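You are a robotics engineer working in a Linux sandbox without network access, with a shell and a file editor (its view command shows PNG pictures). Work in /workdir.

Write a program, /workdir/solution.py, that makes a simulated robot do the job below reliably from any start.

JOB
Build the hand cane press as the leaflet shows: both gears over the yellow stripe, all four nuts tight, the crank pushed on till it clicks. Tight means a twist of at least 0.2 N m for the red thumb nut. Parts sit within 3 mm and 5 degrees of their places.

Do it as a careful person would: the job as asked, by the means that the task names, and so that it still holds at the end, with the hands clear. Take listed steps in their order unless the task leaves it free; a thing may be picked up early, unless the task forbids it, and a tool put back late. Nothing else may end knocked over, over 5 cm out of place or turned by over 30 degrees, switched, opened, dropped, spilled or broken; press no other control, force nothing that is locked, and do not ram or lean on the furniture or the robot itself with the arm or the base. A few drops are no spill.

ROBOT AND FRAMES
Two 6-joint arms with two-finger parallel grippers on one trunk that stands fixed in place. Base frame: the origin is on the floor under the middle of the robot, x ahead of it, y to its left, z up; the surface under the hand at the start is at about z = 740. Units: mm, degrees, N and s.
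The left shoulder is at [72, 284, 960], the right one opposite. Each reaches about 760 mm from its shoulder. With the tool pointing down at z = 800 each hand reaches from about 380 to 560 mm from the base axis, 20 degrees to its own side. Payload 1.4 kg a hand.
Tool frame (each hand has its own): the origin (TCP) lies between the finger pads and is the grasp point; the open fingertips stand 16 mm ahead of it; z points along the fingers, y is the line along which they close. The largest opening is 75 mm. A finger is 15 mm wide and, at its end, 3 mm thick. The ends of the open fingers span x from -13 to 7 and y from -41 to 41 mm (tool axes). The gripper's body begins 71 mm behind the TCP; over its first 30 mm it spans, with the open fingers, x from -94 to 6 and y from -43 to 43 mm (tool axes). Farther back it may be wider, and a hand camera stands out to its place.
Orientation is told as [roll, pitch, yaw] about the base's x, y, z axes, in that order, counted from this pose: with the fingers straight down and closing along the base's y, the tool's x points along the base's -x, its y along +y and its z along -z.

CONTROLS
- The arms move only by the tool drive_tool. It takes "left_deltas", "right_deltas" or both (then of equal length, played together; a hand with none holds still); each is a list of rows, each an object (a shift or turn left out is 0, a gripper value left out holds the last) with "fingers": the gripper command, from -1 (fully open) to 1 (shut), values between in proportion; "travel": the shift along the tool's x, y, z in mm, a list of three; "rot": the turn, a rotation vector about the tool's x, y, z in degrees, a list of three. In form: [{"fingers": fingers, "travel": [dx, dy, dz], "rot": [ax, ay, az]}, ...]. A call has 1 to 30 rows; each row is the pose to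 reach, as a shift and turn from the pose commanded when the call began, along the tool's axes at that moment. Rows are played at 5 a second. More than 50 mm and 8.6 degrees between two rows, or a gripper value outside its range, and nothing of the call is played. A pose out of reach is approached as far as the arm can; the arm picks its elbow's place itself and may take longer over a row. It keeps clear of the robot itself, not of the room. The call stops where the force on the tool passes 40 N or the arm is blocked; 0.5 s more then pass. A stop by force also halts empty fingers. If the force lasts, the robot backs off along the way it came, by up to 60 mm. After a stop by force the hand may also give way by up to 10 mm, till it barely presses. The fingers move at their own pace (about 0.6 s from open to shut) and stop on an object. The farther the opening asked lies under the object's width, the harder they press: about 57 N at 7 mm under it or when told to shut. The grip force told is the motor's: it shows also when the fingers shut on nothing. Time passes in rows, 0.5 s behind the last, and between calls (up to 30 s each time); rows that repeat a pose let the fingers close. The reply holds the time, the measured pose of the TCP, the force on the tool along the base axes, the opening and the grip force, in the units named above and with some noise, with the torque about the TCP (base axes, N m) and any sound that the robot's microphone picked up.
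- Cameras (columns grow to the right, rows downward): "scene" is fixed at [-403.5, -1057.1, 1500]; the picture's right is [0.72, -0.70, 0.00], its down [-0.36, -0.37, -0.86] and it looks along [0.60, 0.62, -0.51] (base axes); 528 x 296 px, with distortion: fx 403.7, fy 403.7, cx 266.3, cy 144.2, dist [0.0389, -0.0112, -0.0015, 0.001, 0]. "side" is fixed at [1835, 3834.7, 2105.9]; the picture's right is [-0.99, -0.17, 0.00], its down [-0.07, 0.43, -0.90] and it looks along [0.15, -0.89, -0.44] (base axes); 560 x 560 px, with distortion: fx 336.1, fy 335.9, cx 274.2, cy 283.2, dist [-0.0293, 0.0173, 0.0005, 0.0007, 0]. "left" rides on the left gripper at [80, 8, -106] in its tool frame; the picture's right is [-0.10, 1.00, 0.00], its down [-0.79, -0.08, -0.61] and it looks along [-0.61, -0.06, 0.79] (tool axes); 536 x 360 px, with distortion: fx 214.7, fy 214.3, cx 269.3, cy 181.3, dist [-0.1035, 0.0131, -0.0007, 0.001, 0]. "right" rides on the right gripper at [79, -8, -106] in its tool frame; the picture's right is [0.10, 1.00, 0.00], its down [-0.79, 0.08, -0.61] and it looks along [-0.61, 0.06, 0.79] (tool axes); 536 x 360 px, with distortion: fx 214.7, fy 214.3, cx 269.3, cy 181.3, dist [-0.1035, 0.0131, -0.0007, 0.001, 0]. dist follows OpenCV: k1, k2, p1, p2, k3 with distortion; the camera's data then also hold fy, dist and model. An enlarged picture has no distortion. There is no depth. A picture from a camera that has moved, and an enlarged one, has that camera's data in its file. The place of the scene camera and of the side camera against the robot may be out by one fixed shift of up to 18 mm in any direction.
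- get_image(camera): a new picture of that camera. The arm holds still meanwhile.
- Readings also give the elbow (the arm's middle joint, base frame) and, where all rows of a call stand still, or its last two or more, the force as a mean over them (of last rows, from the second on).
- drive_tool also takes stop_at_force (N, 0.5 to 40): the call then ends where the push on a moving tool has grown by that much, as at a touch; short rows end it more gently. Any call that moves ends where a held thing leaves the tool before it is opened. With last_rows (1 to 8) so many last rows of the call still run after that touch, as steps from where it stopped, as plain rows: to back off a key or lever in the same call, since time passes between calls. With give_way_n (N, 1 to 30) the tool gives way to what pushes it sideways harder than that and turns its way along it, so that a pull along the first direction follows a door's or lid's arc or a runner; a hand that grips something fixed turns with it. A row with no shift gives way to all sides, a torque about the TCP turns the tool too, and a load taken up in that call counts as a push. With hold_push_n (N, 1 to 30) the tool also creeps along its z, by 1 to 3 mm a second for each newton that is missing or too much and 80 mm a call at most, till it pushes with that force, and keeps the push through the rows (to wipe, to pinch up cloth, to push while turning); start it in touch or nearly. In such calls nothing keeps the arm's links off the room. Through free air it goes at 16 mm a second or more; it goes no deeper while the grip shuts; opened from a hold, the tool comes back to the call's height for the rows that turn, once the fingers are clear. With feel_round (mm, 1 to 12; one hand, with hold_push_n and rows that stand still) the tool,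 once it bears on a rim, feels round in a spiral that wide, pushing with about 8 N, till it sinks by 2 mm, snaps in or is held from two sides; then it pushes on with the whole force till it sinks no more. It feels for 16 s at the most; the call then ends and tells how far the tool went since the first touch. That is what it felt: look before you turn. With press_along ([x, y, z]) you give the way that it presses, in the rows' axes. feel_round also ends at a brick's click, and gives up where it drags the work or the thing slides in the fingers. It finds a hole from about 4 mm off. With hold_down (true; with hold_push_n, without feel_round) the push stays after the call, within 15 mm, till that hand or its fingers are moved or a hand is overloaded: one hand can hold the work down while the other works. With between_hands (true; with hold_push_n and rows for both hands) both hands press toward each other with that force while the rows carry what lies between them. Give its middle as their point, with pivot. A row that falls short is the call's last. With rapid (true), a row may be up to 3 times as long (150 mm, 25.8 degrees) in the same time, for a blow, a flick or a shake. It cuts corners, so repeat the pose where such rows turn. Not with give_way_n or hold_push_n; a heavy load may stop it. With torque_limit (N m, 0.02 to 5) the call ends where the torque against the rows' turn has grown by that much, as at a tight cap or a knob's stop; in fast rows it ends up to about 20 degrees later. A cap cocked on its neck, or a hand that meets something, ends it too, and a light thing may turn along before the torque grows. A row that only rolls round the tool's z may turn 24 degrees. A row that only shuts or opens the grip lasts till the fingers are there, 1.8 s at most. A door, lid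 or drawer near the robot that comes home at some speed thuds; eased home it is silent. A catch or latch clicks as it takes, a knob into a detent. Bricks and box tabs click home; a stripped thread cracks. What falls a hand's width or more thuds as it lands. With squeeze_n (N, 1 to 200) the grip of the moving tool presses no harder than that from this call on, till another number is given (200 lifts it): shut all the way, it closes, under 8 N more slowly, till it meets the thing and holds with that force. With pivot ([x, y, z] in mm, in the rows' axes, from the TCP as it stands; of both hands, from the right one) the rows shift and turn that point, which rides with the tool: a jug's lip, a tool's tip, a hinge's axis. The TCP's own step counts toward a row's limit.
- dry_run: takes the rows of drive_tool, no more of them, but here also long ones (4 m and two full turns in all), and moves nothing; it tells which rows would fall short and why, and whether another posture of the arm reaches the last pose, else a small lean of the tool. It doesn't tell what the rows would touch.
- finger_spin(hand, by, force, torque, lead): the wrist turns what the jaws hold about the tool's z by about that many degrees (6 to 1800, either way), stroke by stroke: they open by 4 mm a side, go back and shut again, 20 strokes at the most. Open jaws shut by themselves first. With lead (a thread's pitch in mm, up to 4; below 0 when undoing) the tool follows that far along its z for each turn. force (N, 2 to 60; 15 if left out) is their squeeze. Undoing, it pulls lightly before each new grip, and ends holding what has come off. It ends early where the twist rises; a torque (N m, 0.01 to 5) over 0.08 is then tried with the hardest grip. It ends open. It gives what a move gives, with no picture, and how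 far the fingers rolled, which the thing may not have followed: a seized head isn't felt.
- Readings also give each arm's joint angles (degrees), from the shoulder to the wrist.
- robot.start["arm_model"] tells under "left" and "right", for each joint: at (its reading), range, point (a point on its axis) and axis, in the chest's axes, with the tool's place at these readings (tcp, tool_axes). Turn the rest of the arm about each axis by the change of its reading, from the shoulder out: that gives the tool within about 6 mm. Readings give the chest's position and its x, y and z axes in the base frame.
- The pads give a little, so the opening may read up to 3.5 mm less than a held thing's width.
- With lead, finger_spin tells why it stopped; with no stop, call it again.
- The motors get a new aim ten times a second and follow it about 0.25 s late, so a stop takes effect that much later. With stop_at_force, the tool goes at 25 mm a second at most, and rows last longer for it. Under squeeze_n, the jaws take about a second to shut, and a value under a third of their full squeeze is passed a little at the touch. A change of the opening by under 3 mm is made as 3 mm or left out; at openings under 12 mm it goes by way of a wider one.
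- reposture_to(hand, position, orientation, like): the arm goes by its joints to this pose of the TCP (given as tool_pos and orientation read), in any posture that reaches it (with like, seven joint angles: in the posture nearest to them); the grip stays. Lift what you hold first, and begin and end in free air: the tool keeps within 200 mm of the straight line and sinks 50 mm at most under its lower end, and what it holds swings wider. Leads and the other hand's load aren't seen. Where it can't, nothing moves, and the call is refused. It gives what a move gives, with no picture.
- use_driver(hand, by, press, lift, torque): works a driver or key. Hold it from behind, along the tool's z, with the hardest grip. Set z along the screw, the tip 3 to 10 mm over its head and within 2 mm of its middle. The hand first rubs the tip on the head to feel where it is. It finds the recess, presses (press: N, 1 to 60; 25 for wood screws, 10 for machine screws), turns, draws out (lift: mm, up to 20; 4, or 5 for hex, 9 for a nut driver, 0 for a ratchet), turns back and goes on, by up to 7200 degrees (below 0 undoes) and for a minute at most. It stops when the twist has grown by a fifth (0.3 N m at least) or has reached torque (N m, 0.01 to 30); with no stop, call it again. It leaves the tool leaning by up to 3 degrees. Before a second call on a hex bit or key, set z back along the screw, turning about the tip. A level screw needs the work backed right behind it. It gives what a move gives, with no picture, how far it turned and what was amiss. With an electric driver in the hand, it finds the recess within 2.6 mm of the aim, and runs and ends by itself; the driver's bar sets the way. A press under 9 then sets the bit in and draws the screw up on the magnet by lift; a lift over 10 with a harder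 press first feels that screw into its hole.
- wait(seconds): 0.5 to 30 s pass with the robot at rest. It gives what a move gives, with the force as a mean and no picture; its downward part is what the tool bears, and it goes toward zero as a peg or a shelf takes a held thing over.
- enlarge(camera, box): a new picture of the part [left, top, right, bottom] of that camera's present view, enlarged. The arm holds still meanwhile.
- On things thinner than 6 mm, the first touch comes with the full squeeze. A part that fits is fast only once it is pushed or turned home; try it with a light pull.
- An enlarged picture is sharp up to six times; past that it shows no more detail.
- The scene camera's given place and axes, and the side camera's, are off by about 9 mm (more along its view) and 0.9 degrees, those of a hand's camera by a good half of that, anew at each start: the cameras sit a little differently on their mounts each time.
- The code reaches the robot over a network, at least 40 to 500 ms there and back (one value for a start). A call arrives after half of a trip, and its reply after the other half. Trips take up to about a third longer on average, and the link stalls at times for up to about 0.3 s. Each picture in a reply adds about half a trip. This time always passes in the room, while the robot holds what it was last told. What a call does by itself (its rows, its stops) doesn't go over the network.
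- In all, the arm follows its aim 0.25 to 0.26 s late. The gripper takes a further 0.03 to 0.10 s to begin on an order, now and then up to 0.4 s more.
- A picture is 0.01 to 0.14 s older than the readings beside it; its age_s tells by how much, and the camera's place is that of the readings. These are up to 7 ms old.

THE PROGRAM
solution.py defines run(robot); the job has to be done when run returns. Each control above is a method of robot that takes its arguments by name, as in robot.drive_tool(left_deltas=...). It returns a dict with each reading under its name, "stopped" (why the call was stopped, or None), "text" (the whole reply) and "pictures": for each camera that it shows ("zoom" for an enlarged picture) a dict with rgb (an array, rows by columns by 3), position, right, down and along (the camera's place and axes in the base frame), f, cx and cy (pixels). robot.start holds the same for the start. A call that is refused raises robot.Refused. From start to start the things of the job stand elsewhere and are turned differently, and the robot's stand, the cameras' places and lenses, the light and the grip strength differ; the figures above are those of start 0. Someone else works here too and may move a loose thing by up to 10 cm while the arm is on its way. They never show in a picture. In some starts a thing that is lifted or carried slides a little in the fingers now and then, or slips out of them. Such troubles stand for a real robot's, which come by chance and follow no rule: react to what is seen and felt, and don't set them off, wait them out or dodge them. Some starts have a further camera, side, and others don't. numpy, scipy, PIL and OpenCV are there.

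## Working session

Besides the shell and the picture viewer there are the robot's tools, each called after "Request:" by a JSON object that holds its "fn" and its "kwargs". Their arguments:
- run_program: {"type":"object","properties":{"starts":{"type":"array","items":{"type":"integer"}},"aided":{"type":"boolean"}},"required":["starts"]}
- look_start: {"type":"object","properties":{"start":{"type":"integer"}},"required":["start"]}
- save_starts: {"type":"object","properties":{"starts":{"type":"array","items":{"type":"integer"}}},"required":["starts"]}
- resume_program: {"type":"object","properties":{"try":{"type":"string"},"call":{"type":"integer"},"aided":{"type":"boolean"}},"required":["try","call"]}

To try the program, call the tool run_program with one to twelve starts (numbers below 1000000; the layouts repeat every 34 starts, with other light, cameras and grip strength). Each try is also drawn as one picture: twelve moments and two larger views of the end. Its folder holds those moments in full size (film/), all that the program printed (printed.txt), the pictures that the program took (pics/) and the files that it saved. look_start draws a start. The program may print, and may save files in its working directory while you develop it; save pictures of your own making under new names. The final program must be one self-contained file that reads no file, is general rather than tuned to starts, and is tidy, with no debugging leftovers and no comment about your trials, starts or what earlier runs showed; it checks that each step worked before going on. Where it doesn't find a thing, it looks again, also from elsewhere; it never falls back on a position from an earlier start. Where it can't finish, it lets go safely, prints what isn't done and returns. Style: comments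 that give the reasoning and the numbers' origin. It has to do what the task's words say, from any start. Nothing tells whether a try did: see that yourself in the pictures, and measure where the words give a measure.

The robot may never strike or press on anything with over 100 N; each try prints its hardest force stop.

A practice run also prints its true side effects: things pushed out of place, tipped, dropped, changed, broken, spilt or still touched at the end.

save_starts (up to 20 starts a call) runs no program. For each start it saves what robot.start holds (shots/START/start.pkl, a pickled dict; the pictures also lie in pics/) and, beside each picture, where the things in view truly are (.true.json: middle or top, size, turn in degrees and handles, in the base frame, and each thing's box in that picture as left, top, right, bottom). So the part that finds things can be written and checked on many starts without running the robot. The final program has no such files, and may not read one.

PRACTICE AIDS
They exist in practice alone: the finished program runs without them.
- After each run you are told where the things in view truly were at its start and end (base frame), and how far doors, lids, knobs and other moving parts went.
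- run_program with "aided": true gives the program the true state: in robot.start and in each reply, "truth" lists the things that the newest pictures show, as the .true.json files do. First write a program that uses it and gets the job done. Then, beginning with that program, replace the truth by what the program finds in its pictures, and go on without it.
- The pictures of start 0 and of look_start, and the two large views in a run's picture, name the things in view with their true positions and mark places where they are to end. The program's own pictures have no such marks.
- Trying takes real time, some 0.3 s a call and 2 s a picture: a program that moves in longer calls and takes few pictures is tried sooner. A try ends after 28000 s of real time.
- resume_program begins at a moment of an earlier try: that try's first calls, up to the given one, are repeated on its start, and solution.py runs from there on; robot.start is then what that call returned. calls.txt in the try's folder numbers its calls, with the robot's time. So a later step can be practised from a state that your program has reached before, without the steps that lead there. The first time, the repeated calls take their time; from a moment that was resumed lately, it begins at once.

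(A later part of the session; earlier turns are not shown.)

```bash
cd /workdir && wc -l src/* && cat src/95_job.py
```

```text
    21 src/00_head.py
    88 src/10_geom.py
   142 src/20_shape.py
    95 src/30_kin.py
   109 src/40_models.py
   236 src/50_vision.py
   257 src/60_hand.py
    64 src/70_kinds.py
   269 src/75_find.py
   142 src/80_grips.py
   226 src/85_plan.py
   211 src/90_bench.py
   284 src/92_handle.py
   376 src/95_job.py
  2520 total
# ----------------------------------------------------------------------------
# Building the press
# ----------------------------------------------------------------------------
PITCH = 1.25         # of the studs' thread (M8)
LOOSE_NUT = 8.5      # a nut slips down to this height above its seat before the thread begins
TIGHT = 0.45         # N m: the 0.2 that is asked, up to 0.2 that the wrist's friction adds to the reading, and a margin
# Where to try again after a snag, in mm: along the camera's line of sight, which it judges worst; across it;
# and at the part's rim, by swinging it between the pads and by twisting it about its way.
PECKS = ((0, 0, 0, 0), (2, 0, 0, 0), (-2, 0, 0, 0), (0, 1.5, 0, 0), (0, -1.5, 0, 0), (0, 0, 3, 0), (0, 0, -3, 0), (4, 0, 0, 0),
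         (-4, 0, 0, 0), (0, 0, 0, 2.5), (0, 0, 0, -2.5), (2, 3, 0, 0), (-2, -3, 0, 0), (-2, 3, 0, 0), (2, -3, 0, 0))


class Builder(Handler):
    def __init__(self, robot):
        super().__init__(robot)
        self.steps, self.frame_moved, self.doubts = leaflet(), False, []

    def end_costs(self, kind, press=None):
        """For each side, what each grip on a kind of part costs for fitting it in any of its open places."""
        places = [place for step in self.steps for place in step if place.kind is kind and place.part is None]
        return {side: np.min([self.world.place_costs(side, place, self.world.press if press is None else press)[0]
                              for place in places], axis=0) for side in self.hands}

    def fetch(self, places):
        """Gets a part into a hand, in a grip that suits one of the places.

        Returns the hand, that place and how far above it the hand must let go.
        """
        world, kind = self.world, places[0].kind
        plans = {side: np.array([world.place_costs(side, place, world.press) for place in places]) for side in self.hands}
        ends = {side: plan[:, 0].min(0) for side, plan in plans.items()}
        if min(cost.min() for cost in ends.values()) == np.inf:
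            raise Unfinished(f'neither hand can reach the place of the {kind.name}')
        for _ in range(10):
            loose = [p for p in world.parts if p.kind is kind and not p.fitted]
            if not loose:
                if not self.note_parts(self.tour()) and not self.note_parts(self.tour(again=True)):
                    break
                continue
            later = {side: ends[side].min(1) + kind.grip_costs for side in ends}
            direct = {(p, side): (world.pick_costs(side, p, later[side])[0].min(1) + later[side]).min()
                      for p in loose for side in ends}
            part, side = min(direct, key=direct.get)
            # A second grip after a stop on the way is better than one poor grip.
            if direct[part, side] > 15 and any(self.move(p, ends, worth=direct[part, side] - 2) for p in loose):
                continue
            if direct[part, side] < np.inf:
                grip = self.take(part, side, ends[side])
                if grip:
                    costs, drops = plans[side][:, :, grip[0], grip[1]].T
                    return self.hands[side], places[costs.argmin()], drops[costs.argmin()]
            elif not any(self.unblock(p, self.end_costs) for p in loose):
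                world.parts.remove(part)      # it may have been mistaken
                self.search(part.middle)
        raise Unfinished(f'no {kind.name} could be taken up')

    def sight(self, hand, press, mm=5):
        """Where the frame is seen from here, which is all that counts. It is expected within so many mm."""
        picture = hand.look(apply(press, FRAME.corners), 5)
        if hand.part:
            picture.screens.append((hand.part.kind.shape, hand.tool @ hand.held, 1.5))
        T, score, edges = self.fit_frame(picture, press, mm, (14, 9, 6, 4, 3))
        if edges.count < (150 if score < self.FRAME_MET else 50):
            return press      # the hand or its load hides too much of it
        if score < self.FRAME_MET:
            turned = np.array([press @ turn('z', a) for a in range(-24, 25, 4)])
            for start in guesses(picture, FRAME, 'green', turned, 0.5, 3, 0.04):
                other, rival, _ = self.fit_frame(picture, self.fit_frame(picture, start, 20, (24, 16, 10))[0], 5, (9, 6, 4, 3))
                if rival > score + 0.04:
                    T, score = other, rival
        # Up to about 13 mm and 3 degrees, the arm's own errors explain a difference.
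        moved = gap(self.world.press, T)
        moved = max(norm(moved[:2]) / 13, abs(moved[5]) / 3)
        self.frame_moved |= score < 0.42 or moved > 1
        if score < 0.42 or moved > 2:
            raise Mishap('the frame is not where it was')
        return T

    def line_up(self, hand, place, T, press):
        """Brings the held part to pose T (press axes) by sight. Returns the frame as seen."""
        for _ in range(4):
            press = self.sight(hand, press, 2.5)
            if not self.check_hold(hand, press) and hand.opening < 4:
                raise Mishap('the fingers are empty')
            self.check_way(hand, place)
            tool = press @ T @ inv(hand.held)
            step = gap(hand.tool, tool)
            near = norm(step[:3]) < 5 and norm(step[3:]) < 2.5
            if not near and not hand.glide(tool, 10):
                raise Mishap('the hand ran into something')
            hand.settle(tool, 1.2, 1 + 2 * near)
            if near:
                break
        return press

    def advance(self, hand, start, end):
        """Takes the held part from one pose to another, in stages so short that a snag does no harm."""
        way = unit(end[:3, 3] - start[:3, 3])
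        for T in line(start, end, 11, 6):
            if not hand.glide(T @ inv(hand.held), 4):
                return False
            for force in (2, 4, None):
                if gap(hand.tool @ hand.held, T)[:3] @ way < 3.5:
                    break
                if force is None:
                    return False
                hand.rattle(T @ inv(hand.held), force * way)
        return hand.part.kind not in (NUT, CRANK) or self.caught(hand, way)

    def caught(self, hand, way):
        """Whether a nut has come over its stud, or the crank over its shaft: it then can't be swayed aside."""
        hand.rattle(hand.tool, 3 * way)
        tool, stands = hand.tool, []
        for y in (8, -8, 0):
            hand.rattle(tool @ shift(y=y), np.zeros(3), (1.5, -1.5, 1, -1, 0))
            stands.append(apply(inv(tool), hand.tool[:3, 3])[1])
        return np.ptp(stands) < 10

    def check_way(self, hand, place):
        """How far above its place the part must be let go, as it lies in the fingers now."""
        cost, drop = self.world.place_costs(hand.side, place, self.world.press, hand)
        if cost == np.inf:
            raise Mishap(f'the {place.kind.name} has slid too far in the fingers')
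        return drop.item()

    def insert(self, hand, place, drop):
        """Brings the held part along its way. Returns the frame as last seen."""
        world, kind = self.world, place.kind
        self.check_way(hand, place)
        if not self.travel(hand, joints(hand.side, world.press @ place.way[0] @ inv(hand.held))):
            raise Mishap('the arm was stopped on its way')
        press = self.sight(hand, world.press)
        self.check_hold(hand, press)
        drop = max(drop, self.check_way(hand, place))
        # A nut slips 6 mm on to its stud before the thread begins; the crank's catch is some way down its socket.
        short = {NUT: shift(z=LOOSE_NUT - 1), CRANK: shift(x=9), STRAINER: shift(z=2)}.get(kind, shift(z=drop))
        corners = [*place.way, short @ place.pose]
        for k, (here, there) in enumerate(zip(corners, corners[1:])):
            hand.retreat.append(press @ here @ inv(hand.held))
            if k < min(place.stations):
                hand.glide(press @ there @ inv(hand.held), 8)
                continue
            way, tool = unit(there[:3, 3] - here[:3, 3]), inv(press) @ hand.tool
            across = unit(np.cross(way, apply(tool, hand.mount[:3, 3]) - here[:3, 3]))
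            for peck in PECKS:
                aside = np.r_[np.dot(peck[:2], [np.cross(way, across), across]),
                              np.degrees(np.dot(peck[2:], [tool[:3, 1], way])) / max(kind.shape.radius, 30)]
                press = self.line_up(hand, place, nudge(here, aside), press)
                if self.advance(hand, press @ nudge(here, aside), press @ nudge(there, aside)):
                    break
                if kind in BLOCKS and gap(press @ place.pose, hand.tool @ hand.held)[2] < place.drop + 3:
                    break      # it is well between the posts; the hand has come down on them
                hand.glide(press @ here @ inv(hand.held), 8)
            else:
                raise Mishap(f'the {kind.name} would not go in')
        return press

    def bed(self, hand, place, press):
        """Presses the held part down lightly and rocks it sideways, so that it finds the bottom of its seat."""
        tool, swing = press @ place.pose @ inv(hand.held), 6 if place.kind is PAN else 4      # the pan may ride on a rail
        hand.weight, hand.push = 0.0, -3 * UP
        rocks = [nudge(tool, np.r_[swing * k * press[:3, 1], 0, 0, 0]) for k in (0, 1, 1, -1, -1, 0.5, -0.5, 0)]
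        hand.play([q + k * SHAKE for q, k in zip(joints(hand.side, np.array(rocks)), FADING)])

    def push_on(self, hand, place, press):
        """Pushes the crank along the shaft, harder each time, till it clicks."""
        tool = press @ shift(x=3) @ place.pose @ inv(hand.held)
        for force in range(6, 39, 4):
            hand.rattle(tool, -force * press[:3, 0], (0, 1.5, -1.5, 1.5, -1.5, 0))
            if hand.clicked:
                return hand.rattle(tool, -force * press[:3, 0], (0, 1, -1, 0))      # to be sure that it is quite home
        raise Mishap('the crank did not click')

    def put_in(self, places):
        """Fetches a part, puts it in one of the places and leaves it there. Returns the hand and that place."""
        hand, place, drop = self.fetch(places)
        part, kind, hand.clicked = hand.part, place.kind, False
        press = self.insert(hand, place, drop)
        if kind is CRANK:
            self.push_on(hand, place, press)
        elif kind in BLOCKS:      # pushed outward, they leave the rollers 2 mm of room at each end instead of none
            hand.rattle(hand.tool, 1.5 * np.sign(place.pose[0, 3]) * press[:3, 0])
        elif kind is STRAINER:      # no seat centres it, so it is let go just above the pan's floor
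            hand.settle(press @ shift(z=2) @ place.pose @ inv(hand.held), 0.8)
        elif kind is not NUT:
            self.bed(hand, place, press)
        self.let_go(hand, 3)
        part.fitted, part.pose, place.part = True, place.pose, part
        if kind is CRANK:
            hand.retreat = [hand.tool @ shift(z=-50)]
        else:
            hand.retreat = [T for T in hand.retreat if T[2, 3] > hand.tool[2, 3] + 20] + [lifted(hand.tool, 20)]
        hand.back_out()
        return hand, place

    def undo(self, place, T=None):
        """Counts a place as empty again. Its part is loose at T (press axes), or lost."""
        part, place.part = place.part, None
        if T is None:
            self.world.parts.remove(part)
        else:
            part.fitted, part.pose = False, self.world.press @ T
        return part

    def check_place(self, hand, place):
        """Looks whether a part sits in its place, from other sides too if it is hidden or seems not to."""
        world, kind, astray = self.world, place.kind, []
        middle = apply(world.press @ place.pose, kind.shape.middle)
        front = np.degrees(np.arctan2(world.press[1, 1], world.press[0, 1]))
        for view in (None, (45, 45), (0, 35), (75, 50)):
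            q = view and self.viewpoint(hand, middle, 230, front - view[0] * hand.side, view[1], 0, 22)
            if view and (q is None or not self.travel(hand, q, WIDEST)):
                continue
            press = self.sight(hand, world.press)
            picture, screens = hand.look(apply(press @ place.pose, kind.shape.probes), 15), world.screens(place.part, press)
            score, share, T = best_fit(picture, kind, [press @ place.pose], springs(2.5, 2.5), 4, screens)
            if score < FAIR_FIT:      # it may hang higher up
                higher = [press @ shift(z=z) @ place.pose for z in (5, 10, 16)]
                score, share, T = best_fit(picture, kind, higher, springs(3, 5), 4, screens)
            if score > FAIR_FIT and share > 0.25:
                off = gap(place.pose, inv(press) @ T)
                if norm(off[:3]) < 2.8 and norm(off[3:]) < 4.5:
                    return
                astray.append(inv(press) @ T)
        if len(astray) > 1 and norm(astray[0][:3, 3] - astray[-1][:3, 3]) < 3:
            self.undo(place, astray[-1])
            raise Mishap(f'the {kind.name} sits askew')
        # If it doesn't lie beside the press either, it can only be in there.
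        part = self.undo(place)
        if self.search(world.press[:3, 3]):
            raise Mishap(f'the {kind.name} has fallen out')
        world.parts.append(part)
        place.part = part
        self.doubts.append(kind.name)

    # -- nuts --------------------------------------------------------------------
    def nut_height(self, hand, place, press, heights):
        """How far a nut is seen above its seat, near one of these heights; None if it doesn't show on its stud."""
        starts = [press @ shift(z=z) @ place.pose for z in heights]
        picture = hand.look(np.vstack([apply(T, NUT.shape.probes) for T in starts]), 10)
        score, _, T = best_fit(picture, NUT, starts, springs((0.8, 0.8, 4), 2), 4)
        return gap(place.pose, inv(press) @ T)[2] if score > FAIR_FIT else None

    def tighten(self, hand, path, stud):
        """Turns a seated nut slowly with a hard grip, then by small steps; False if it still turns on."""
        hand.grip(0, 45)
        if hand.play(path, torque_limit=0.3):
            return False
        # The wrist yields about 6 degrees for each N m. Only at rest is the reading sure.
        for lead in np.arange(3, 6, 0.25):
            hand.play([joints(hand.side, stud @ turn('z', -lead) @ inv(stud) @ hand.tool)] * 3)
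            if hand.reading('ft_torque')[2] > TIGHT:
                return True
        return False

    def screw_down(self, place):
        """Runs a nut down stroke by stroke, with the hand and tilt that give the longest stroke, and tightens it."""
        world = self.world
        options = [(world.strokes(side, place, grip), side, grip, tilt) for side in self.hands for tilt in range(-40, 41, 5)
                   for grip, _, _ in [next(pinches((0, 0, 3), Y_AXIS, -UP, 26, [tilt], [9]))]]
        spans, side, grip, _ = max(options, key=lambda option: min(option[0].max(), 200) - abs(option[3]))
        hand, span = self.hands[side], min(spans.max(), 200)
        if span < 30:
            raise Unfinished('neither hand can turn a nut')
        first = 5 * (spans.argmax() + (spans.max() - span) // 10)
        seen = [world.press] * 2      # the frame as it shows from the two ends of the stroke

        def aims(start, end, pace, z):
            """From one share of the stroke to another, at so many degrees a row and z above the seat."""
            shares = np.linspace(start, end, int(abs(end - start) * span / pace) + 2)
            return list(joints(side, np.array([nudge(seen[0], s * gap(*seen)) @ shift(z=max(z, -2)) @ place.pose
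                                               @ turn('z', -first - s * span) for s in shares]) @ grip))

        if not self.travel(hand, aims(1, 1, 20, 35)[0], 42):
            raise Mishap('the arm was stopped on its way')
        seen[:] = [self.sight(hand, world.press)] * 2
        hand.play(hand.led(aims(1, 0, 8, 35)))
        seen[0] = self.sight(hand, seen[0])
        height = self.nut_height(hand, place, seen[0], (LOOSE_NUT, 4.5, 1)) or LOOSE_NUT
        turns, blocked = 0.0, 0      # the turns made; how many strokes in a row the twist has ended
        # Near its limits the wrist stays short of its aim; without a halt just above the nut, a finger would land on it.
        hand.settle(forward(side, aims(0, 0, 20, height + 18)[0]), 3, 2)
        hand.glide(forward(side, aims(0, 0, 20, height)[0]), 8)
        try:
            for n in range(int(14 * 360 / span)):      # it takes 7 turns
                if n % 4 == 0 or height < 2.5 or blocked:
                    seen[0] = self.sight(hand, seen[0], 2.5)
                    height = self.nut_height(hand, place, seen[0], [height]) or height
                    hand.play(aims(0, 0, 20, height))
                # The height may be seen up to 4 mm too great, so a second stop counts for more.
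                seated = blocked and height < 3 * min(blocked, 2)
                near = blocked or turns > 5.8 or height < 1.2 + PITCH * span / 360
                # A light grip would slip before it strained the thread.
                hand.grip(0, 18)
                if not 22.5 < hand.opening < 28:
                    hand.grip(42)
                    if self.nut_height(hand, place, seen[0], (LOOSE_NUT, 4.5, 1)) is None:
                        self.undo(place)
                    self.frame_moved = True
                    raise Mishap('the fingers missed the nut on its stud')
                hand.push = -2 * UP * (n < 2)      # till the thread has caught
                path = aims(0, 1, 5 if near else 14, height)
                if seated and self.tighten(hand, aims(0, min(0.5, 50 / span), 1.7, height), seen[0] @ place.pose):
                    return
                free = seated or hand.play(path, torque_limit=0.15 if near else 0.3, rapid=not near)
                turned = np.argmin(norm(np.array(path) - hand.q)) / (len(path) - 1)
                turns, blocked = turns + turned * span / 360, 0 if free else blocked + 1
                height, hand.push = height - PITCH * turned * span / 360, np.zeros(3)
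                if n < 2 or seated:
                    hand.relax()
                hand.grip(42)
                if n == 0 and free:
                    seen[1] = self.sight(hand, seen[1], 2.5)
                back = aims(turned, 0, 20, height)
                hand.play(back + back[-1:], rapid=True)
            raise Mishap('a nut does not get tight')
        finally:
            hand.relax()
            hand.grip(42)
            hand.glide(shift(z=30) @ hand.tool, 10)

    # -- the whole job -------------------------------------------------------------
    def fit_one(self, places):
        """Fits one more part of a step, or finishes the one that is in its place already."""
        begun = [(self.hands[-1], place) for place in places if place.part and not place.done]
        hand, place = begun[0] if begun else self.put_in([place for place in places if not place.part])
        if place.kind is NUT:
            self.screw_down(place)
        elif place.kind is not CRANK:      # its click has told that
            self.check_place(hand, place)
        place.done = True

    def attempt(self, step, *arguments):
        """Does a step; after a mishap, gets the hands clear and empty and tries again."""
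        for n in range(7):
            try:
                self.empty_hands()
                if self.frame_moved or n == 3:
                    self.review_frame()
                    self.frame_moved = False
                    self.draw_near(self.end_costs, 45)
                return step(*arguments)
            except (Mishap, self.robot.Refused) as mishap:
                trouble = str(mishap)
        raise Unfinished(trouble)

    def left_to_do(self):
        return [step[0].kind.name for step in self.steps for _ in range(step[0].kind.count - sum(place.done for place in step))]

    def build(self):
        self.get_bearings()
        self.survey()
        self.attempt(self.draw_near, self.end_costs)
        for step in self.steps:
            for _ in range(step[0].kind.count):
                self.attempt(self.fit_one, step)

    def stand_clear(self):
        """Leaves the hands empty and drawn in, high above the table."""
        for _ in range(2):
            with contextlib.suppress(Mishap, Unfinished, self.robot.Refused):
                self.empty_hands()
        for hand in self.hands.values():
            with contextlib.suppress(Mishap, self.robot.Refused):
                self.arch(hand, folded(hand.side, 20))


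def run(robot):
    builder = Builder(robot)
    try:
        builder.build()
    except (Unfinished, Mishap, robot.Refused) as trouble:
        print(f'Stopped, as {trouble}. Not done: {", ".join(builder.left_to_do())}.')
    builder.stand_clear()
    if builder.doubts:
        print(f'Put in, but not clearly seen in place: {", ".join(builder.doubts)}.')
```

```bash
cd /workdir && cat src/60_hand.py && cat /tmp/t_nut.py
```

```text
# ----------------------------------------------------------------------------
# One arm with its gripper and camera. All poses here are true ones, as far as
# they are known; the motors' readings differ from them by self.error(q).
# ----------------------------------------------------------------------------
WIDEST = 75.0
# How far each joint's aim has to lead before friction lets it move, in degrees (from the readings).
DEADBAND = np.array([0.3, 0.8, 0.65, 0.6, 0.55, 0.55])
# Shaking the aim to and fro, less each row, leaves the joints in the middle of their dead bands.
# The signs make the joints' effects on the tool partly cancel.
SHAKE = DEADBAND * (1, 1, -1, -1, 1, 1)
FADING = (2.5, -2.2, 1.9, -1.6, 1.3, -1.0, 0.7, 0.0)
GIVE = np.degrees(1 / np.array([80, 80, 80, 10, 10, 10.0]))      # degrees that a joint yields for each N m
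FINGER_SHAPES = [Shape([p * (1, s, 1) for p in finger_pieces(0)], pitch=30) for s in (1, -1)]
BODY_SHAPE = Shape([box((-94, 8), (-45, 45), (-101, -65))], pitch=30)


class Mishap(Exception):
    """A try has gone wrong, but another may work."""


class Hand:
    def __init__(self, robot, name):
        self.robot, self.name, self.side, self.reply = robot, name, SIDES[name], robot.start
        self.optics = robot.start['pictures'][name]
        self.told_mount = inv(self.read_pose()) @ camera_pose(self.optics)
        self.mount = self.told_mount        # the camera in tool axes
        self.gains = np.ones(3)             # the camera's colour correction
        self.offsets = np.zeros(6)          # true joint angles less read ones
        self.bias = np.zeros(6)             # what the aims must lead by at rest, beyond the load's share
        self.weight = 0.0                   # of the load, in N
        self.push = np.zeros(3)             # the force that the load is to press with, in N
        self.command = self.read_pose()
        self.read_q = joints(self.side, self.command)
        self.stopped, self.clicked = None, False
        self.mate = None                    # the other hand
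        self.part, self.held = None, None   # what it carries, and that part's pose in tool axes
        self.width = 0.0                    # the opening when it took that part
        self.slipped_at = None              # where it was when a part last slipped
        self.retreat = []                   # tool poses that lead out of the press, the last one first

    # -- state ---------------------------------------------------------------
    def reading(self, key):
        return np.array(self.reply[f'{self.name}_{key}'], float)

    def read_pose(self):
        axes = Rotation.from_euler('xyz', self.reading('orientation'), degrees=True).as_matrix()
        return pose(self.reading('tool_pos'), axes @ TOOL_DOWN)

    def error(self, q):
        return self.offsets + sag(q)

    def slack(self, tools):
        """Degrees to the nearest joint limit at each tool pose. The elbow swings fast near full reach: it counts a third."""
        q = joints(self.side, tools)
        q -= self.error(q)
        return np.minimum((q - LOWEST) / (1, 1, 3, 1, 1, 1), HIGHEST - q).min(-1)

    @property
    def q(self):
        return self.read_q + self.error(self.read_q)

    def droop(self, q):
        """How far the motors' aim has to lie beyond posture q to bear the load and to push there.

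        The joints are soft, so this pushes straight where an aim beyond the work would bend the wrist.
        """
        force = self.weight * UP + self.push
        if not force.any():
            return self.bias
        point = 14 * UP if self.part is None else self.held[:3, 3]      # the fingertips, or the load's middle
        return self.bias + GIVE * np.degrees(levers(self.side, q, point) @ force / 1000)

    @property
    def tool(self):
        return forward(self.side, self.q)

    @property
    def opening(self):
        return float(self.reading('opening'))

    def note(self, reply, command):
        self.reply, self.command = reply, command
        self.read_q = joints(self.side, self.read_pose())

    def take(self, reply, command):
        self.note(reply, command)
        self.clicked |= any(sound in reply['text'].partition('heard:')[2] for sound in ('click', 'snap'))
        self.stopped = reply['stopped'] or 'out of reach' in reply['text']
        if self.stopped:      # that moves the commands of both arms, by amounts that the reply doesn't tell
            self.mate.reply = reply
            self.mate.resync()
            self.resync()

    # -- motion --------------------------------------------------------------
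    def aim_for(self, q):
        """What the motors are told for a true posture."""
        return np.clip(q - self.error(q) + self.droop(q),
                       LOWEST + (-20, -20, -4, 0.5, 0.5, 0.5), HIGHEST + (20, 5, 5, -0.5, -0.5, -0.5))

    def rows(self, aims, opening=None):
        """drive_tool rows for a list of joint aims, and the command that they end at."""
        poses = forward(self.side, np.array([self.aim_for(q) for q in aims]))
        rows = [{'travel': D[:3, 3].tolist(), 'rot': rotvec(D[:3, :3]).tolist()} for D in inv(self.command) @ poses]
        if opening is not None:
            for row in rows:
                row['fingers'] = float(np.clip(1 - 2 * opening / WIDEST, -1, 1))
        return rows, poses[-1]

    def spaced(self, aims, rapid=False):
        """The aims with more put in between where a row would be too long for drive_tool."""
        last, longer = joints(self.side, self.command), 3 if rapid else 1
        last, out = last + self.error(last) - self.droop(last), []
        for q in aims:
            for n in itertools.count(1):
                steps = np.linspace(last, q, n + 1)
                T = forward(self.side, np.array([self.aim_for(s) for s in steps]))
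                if norm(np.diff(T[:, :3, 3], axis=0)).max() < 46 * longer and max(
                        norm(rotvec(a[:3, :3].T @ b[:3, :3])) for a, b in zip(T, T[1:])) < 7.9 * longer:
                    break
            out += list(steps[1:])
            last = q
        return out

    def play(self, aims, opening=None, **options):
        """Plays joint aims, one a row. False if the robot stopped on the way."""
        aims = self.spaced(aims, options.get('rapid'))
        for i in range(0, len(aims), 30):
            rows, command = self.rows(aims[i:i + 30], opening)
            self.take(self.robot.drive_tool(**{self.name + '_deltas': rows}, **options), command)
            if self.part and (self.opening < self.width - 2.5 or 'left the tool' in str(self.stopped)):
                self.slipped_at, self.width = self.tool[:3, 3], self.opening
                raise Mishap(f'the {self.part.kind.name} slipped')
            if self.stopped:
                return False
        return True

    def led(self, path):
        """Aims for a path of joint angles: each joint that has to move is led by its dead band."""
        aims, stuck = [], self.q
        for q in path:
            moves = np.abs(q - stuck) > 0.12
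            aims.append(q + DEADBAND * np.sign(q - stuck) * moves)
            stuck = np.where(moves, q, stuck)
        return aims

    def straight(self, start, end, mm=25, degrees=5):
        return joints(self.side, np.array(line(start, end, mm, degrees)))

    def glide(self, T, mm=25, opening=None, **options):
        return self.play(self.led(self.straight(self.tool, T, mm)), opening, **options)

    def back_out(self):
        """Leaves the press the way it came. False if it is held back."""
        corners, self.retreat, self.push = [self.tool] + self.retreat[::-1], [], np.zeros(3)
        if len(corners) > 1:
            self.play(self.led(np.vstack([self.straight(a, b, 8) for a, b in zip(corners, corners[1:])])))
        return norm(gap(self.tool, corners[-1])[:3]) < 18

    def settle(self, T, within=1.0, tries=3, fading=FADING):
        """Brings the tool to rest at T by the readings, as near as friction allows. Returns the distance left."""
        q = joints(self.side, T)
        for _ in range(tries):
            if norm(gap(self.tool, T)[:3]) < within or not self.play([q + k * SHAKE for k in fading]):
                break
            self.bias = np.clip(self.bias + 0.45 * (q - self.q), -1.8, 1.8)
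        return norm(gap(self.tool, T)[:3])

    def rattle(self, T, push, shakes=(1.5, -1.5, 1.5, -1.5, 0)):
        """Aims at T, pushes (N) and shakes: the joints don't stick, and what it holds finds a hole 2 mm off."""
        self.push = push
        self.play([joints(self.side, T) + k * SHAKE for k in shakes])
        self.push = np.zeros(3)

    def relax(self):
        """Aims where the arm stands, so that it no longer pushes or carries anything."""
        self.push, self.weight = np.zeros(3), 0.0
        self.play([self.q] * 2)

    @staticmethod
    def squared(held, planned):
        """A part's pose in the hand once the pads have centred it and turned it square to them."""
        R = least_turn(held[:3, :3] @ planned[1, :3], Y_AXIS) @ held[:3, :3]
        pinched = inv(planned)[:3, 3]
        return pose(apply(held, pinched) * (1, 0, 1) - R @ pinched, R)

    def touches(self, shape, held):
        """Whether both pads would bear on a part that lay so in the hand."""
        pads = [box((-12, -6, 0, 6), [side * self.opening / 2], (-6, 0, 5, 10, 15)) for side in (1, -1)]
        return all(shape.distance(apply(inv(held), pad)).min() < 2.5 for pad in pads)

    def grip(self, opening, squeeze=200):
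        """Moves the fingers alone; such a row lasts till they are there. A squeeze of 200 N is no limit."""
        row = {'fingers': float(np.clip(1 - 2 * opening / WIDEST, -1, 1))}
        self.take(self.robot.drive_tool(**{self.name + '_deltas': [row]}, squeeze_n=squeeze), self.command)

    def resync(self):
        """Gives the arm an absolute aim where it stands, so that the command is known again."""
        T = self.read_pose()
        angles = Rotation.from_matrix(T[:3, :3] @ TOOL_DOWN).as_euler('xyz', degrees=True)
        self.note(self.reply, T)
        with contextlib.suppress(self.robot.Refused):
            self.note(self.robot.reposture_to(hand=self.name, position=T[:3, 3].tolist(), orientation=angles.tolist(),
                                              like=self.reading('joint angles').tolist()), T)

    # -- sight ---------------------------------------------------------------
    def screens(self, tool, grown=1.0):
        half = self.opening / 2
        return [(FINGER_SHAPES[0], tool @ shift(y=half), grown), (FINGER_SHAPES[1], tool @ shift(y=-half), grown),
                (BODY_SHAPE, tool, 3.0)]

    def look(self, points=None, margin=15):
        """An enlarged picture round the points with so many mm to spare, or of the whole view."""
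        size = np.array(self.optics['rgb'].shape[1::-1])
        low, high = np.zeros(2), size
        if points is not None:
            X = apply(inv(self.tool @ self.mount), np.atleast_2d(points))
            depth = np.maximum(X[:, 2:], 40)
            x = np.clip(np.vstack([(X[:, :2] + s * margin) / depth for s in (-1, 1)]), -1.5, 1.5)
            r2, (k1, k2) = np.sum(x * x, axis=1, keepdims=True), self.optics['dist'][:2]
            u = x * (1 + k1 * r2 + k2 * r2 ** 2) * self.optics['f'] + (self.optics['cx'], self.optics['cy'])
            low, high = np.clip(u.min(0), 0, size), np.clip(u.max(0), 0, size)
            half = np.maximum((high - low) / 2, (45, 30))      # six times enlarged is the most that is sharp
            middle = np.clip((low + high) / 2, half, size - half)
            low, high = middle - half, middle + half
        data = self.robot.enlarge(camera=self.name, box=[int(round(v)) for v in (*low, *high)])['pictures']['zoom']
        # The picture's own camera pose is fresher than the last reply's readings.
        self.read_q = joints(self.side, camera_pose(data) @ inv(self.told_mount))
        tool = self.tool
        return Picture(data, tool @ self.mount, self.screens(tool), self.gains)

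    def find_mount(self):
        """Learns where the camera truly sits on the hand from where it sees the fingers."""
        fingers = Shape(mirrored(finger_pieces(self.opening), 'y'))
        tool = self.tool
        picture = self.look(apply(tool, fingers.corners[fingers.corners[:, 2] > -50]), 8)
        picture.screens = [(BODY_SHAPE, tool, 3.0)]
        # The mounts are off by some 5 mm and half a degree.
        T, score, _ = fit(picture, fingers, tool, springs(4, 0.5), (24, 16, 10, 6, 4), 'dark', most=600)
        self.mount = inv(T) @ picture.camera
        return score


def drive_both(hands, aims, openings=(None, None), **options):
    """Plays a list of aims for each hand together; the shorter list waits at its end."""
    aims = [hand.spaced(a) for hand, a in zip(hands, aims)]
    count = max(len(a) for a in aims)
    aims = [a + a[-1:] * (count - len(a)) for a in aims]
    for i in range(0, count, 30):
        calls = [hand.rows(a[i:i + 30], o) for hand, a, o in zip(hands, aims, openings)]
        reply = hands[0].robot.drive_tool(**{h.name + '_deltas': rows for h, (rows, _) in zip(hands, calls)}, **options)
        hands[0].note(reply, calls[0][1])
        hands[1].take(reply, calls[1][1])
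        if hands[1].stopped:
            return False
    return True


import sys,time
run=sys.argv[1]
src=open('/workdir/tools/nutrel.py').read(); exec(src[:src.index("if __name__")].replace("print('mount',s,round(sc,2),gap(nominal(s),M[s]))","0"))
s=int(sys.argv[2]); rng=np.random.default_rng(0)
for n in map(int,sys.argv[3:]):
    j=data(n); C=camera_pose(j); tool=C@inv(M[s])
    hs=[(FINGER_SHAPES[0],tool@shift(y=21),1),(FINGER_SHAPES[1],tool@shift(y=-21),1),(BODY_SHAPE,tool,3.)]
    p=Picture(j,C,hs,np.ones(3))
    red=p.colour('red')>0.5; k,lab,st,mid=cv2.connectedComponentsWithStats(red.astype(np.uint8))
    if k>1 and st[1:,4].max()>0.02*red.size:
        i=1+np.argmin(norm(mid[1:]-p.size/2)+1e4*(st[1:,4]<0.02*red.size)); X=p.eye+p.ray(mid[i])*p.f*27/st[i,2]
    else: X=p.eye+p.ray(p.size/2)*140
    out=[]; t=time.time()
    for k in range(5):
        E=nudge(pose(X),np.r_[rng.uniform(-8,8,3),rng.uniform(-2,2,3)])
        starts=[E]+guesses(p,NUT.shape,NUT.colour,E[None],1.0,1,0.06)
        sc,_,T=best_fit(p,NUT,starts,springs(6,2),4)
        tint=max(sample(p.colour('red'),p.project(apply(S,NUT.shape.skin))[0][None]).mean() for S in starts)
        out.append(f"{sc:.2f} {tint:.2f} {apply(inv(tool),T[:3,3]).round().astype(int)}")
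    print(n,' | '.join(out),f'{(time.time()-t)/5:.2f}s')
```

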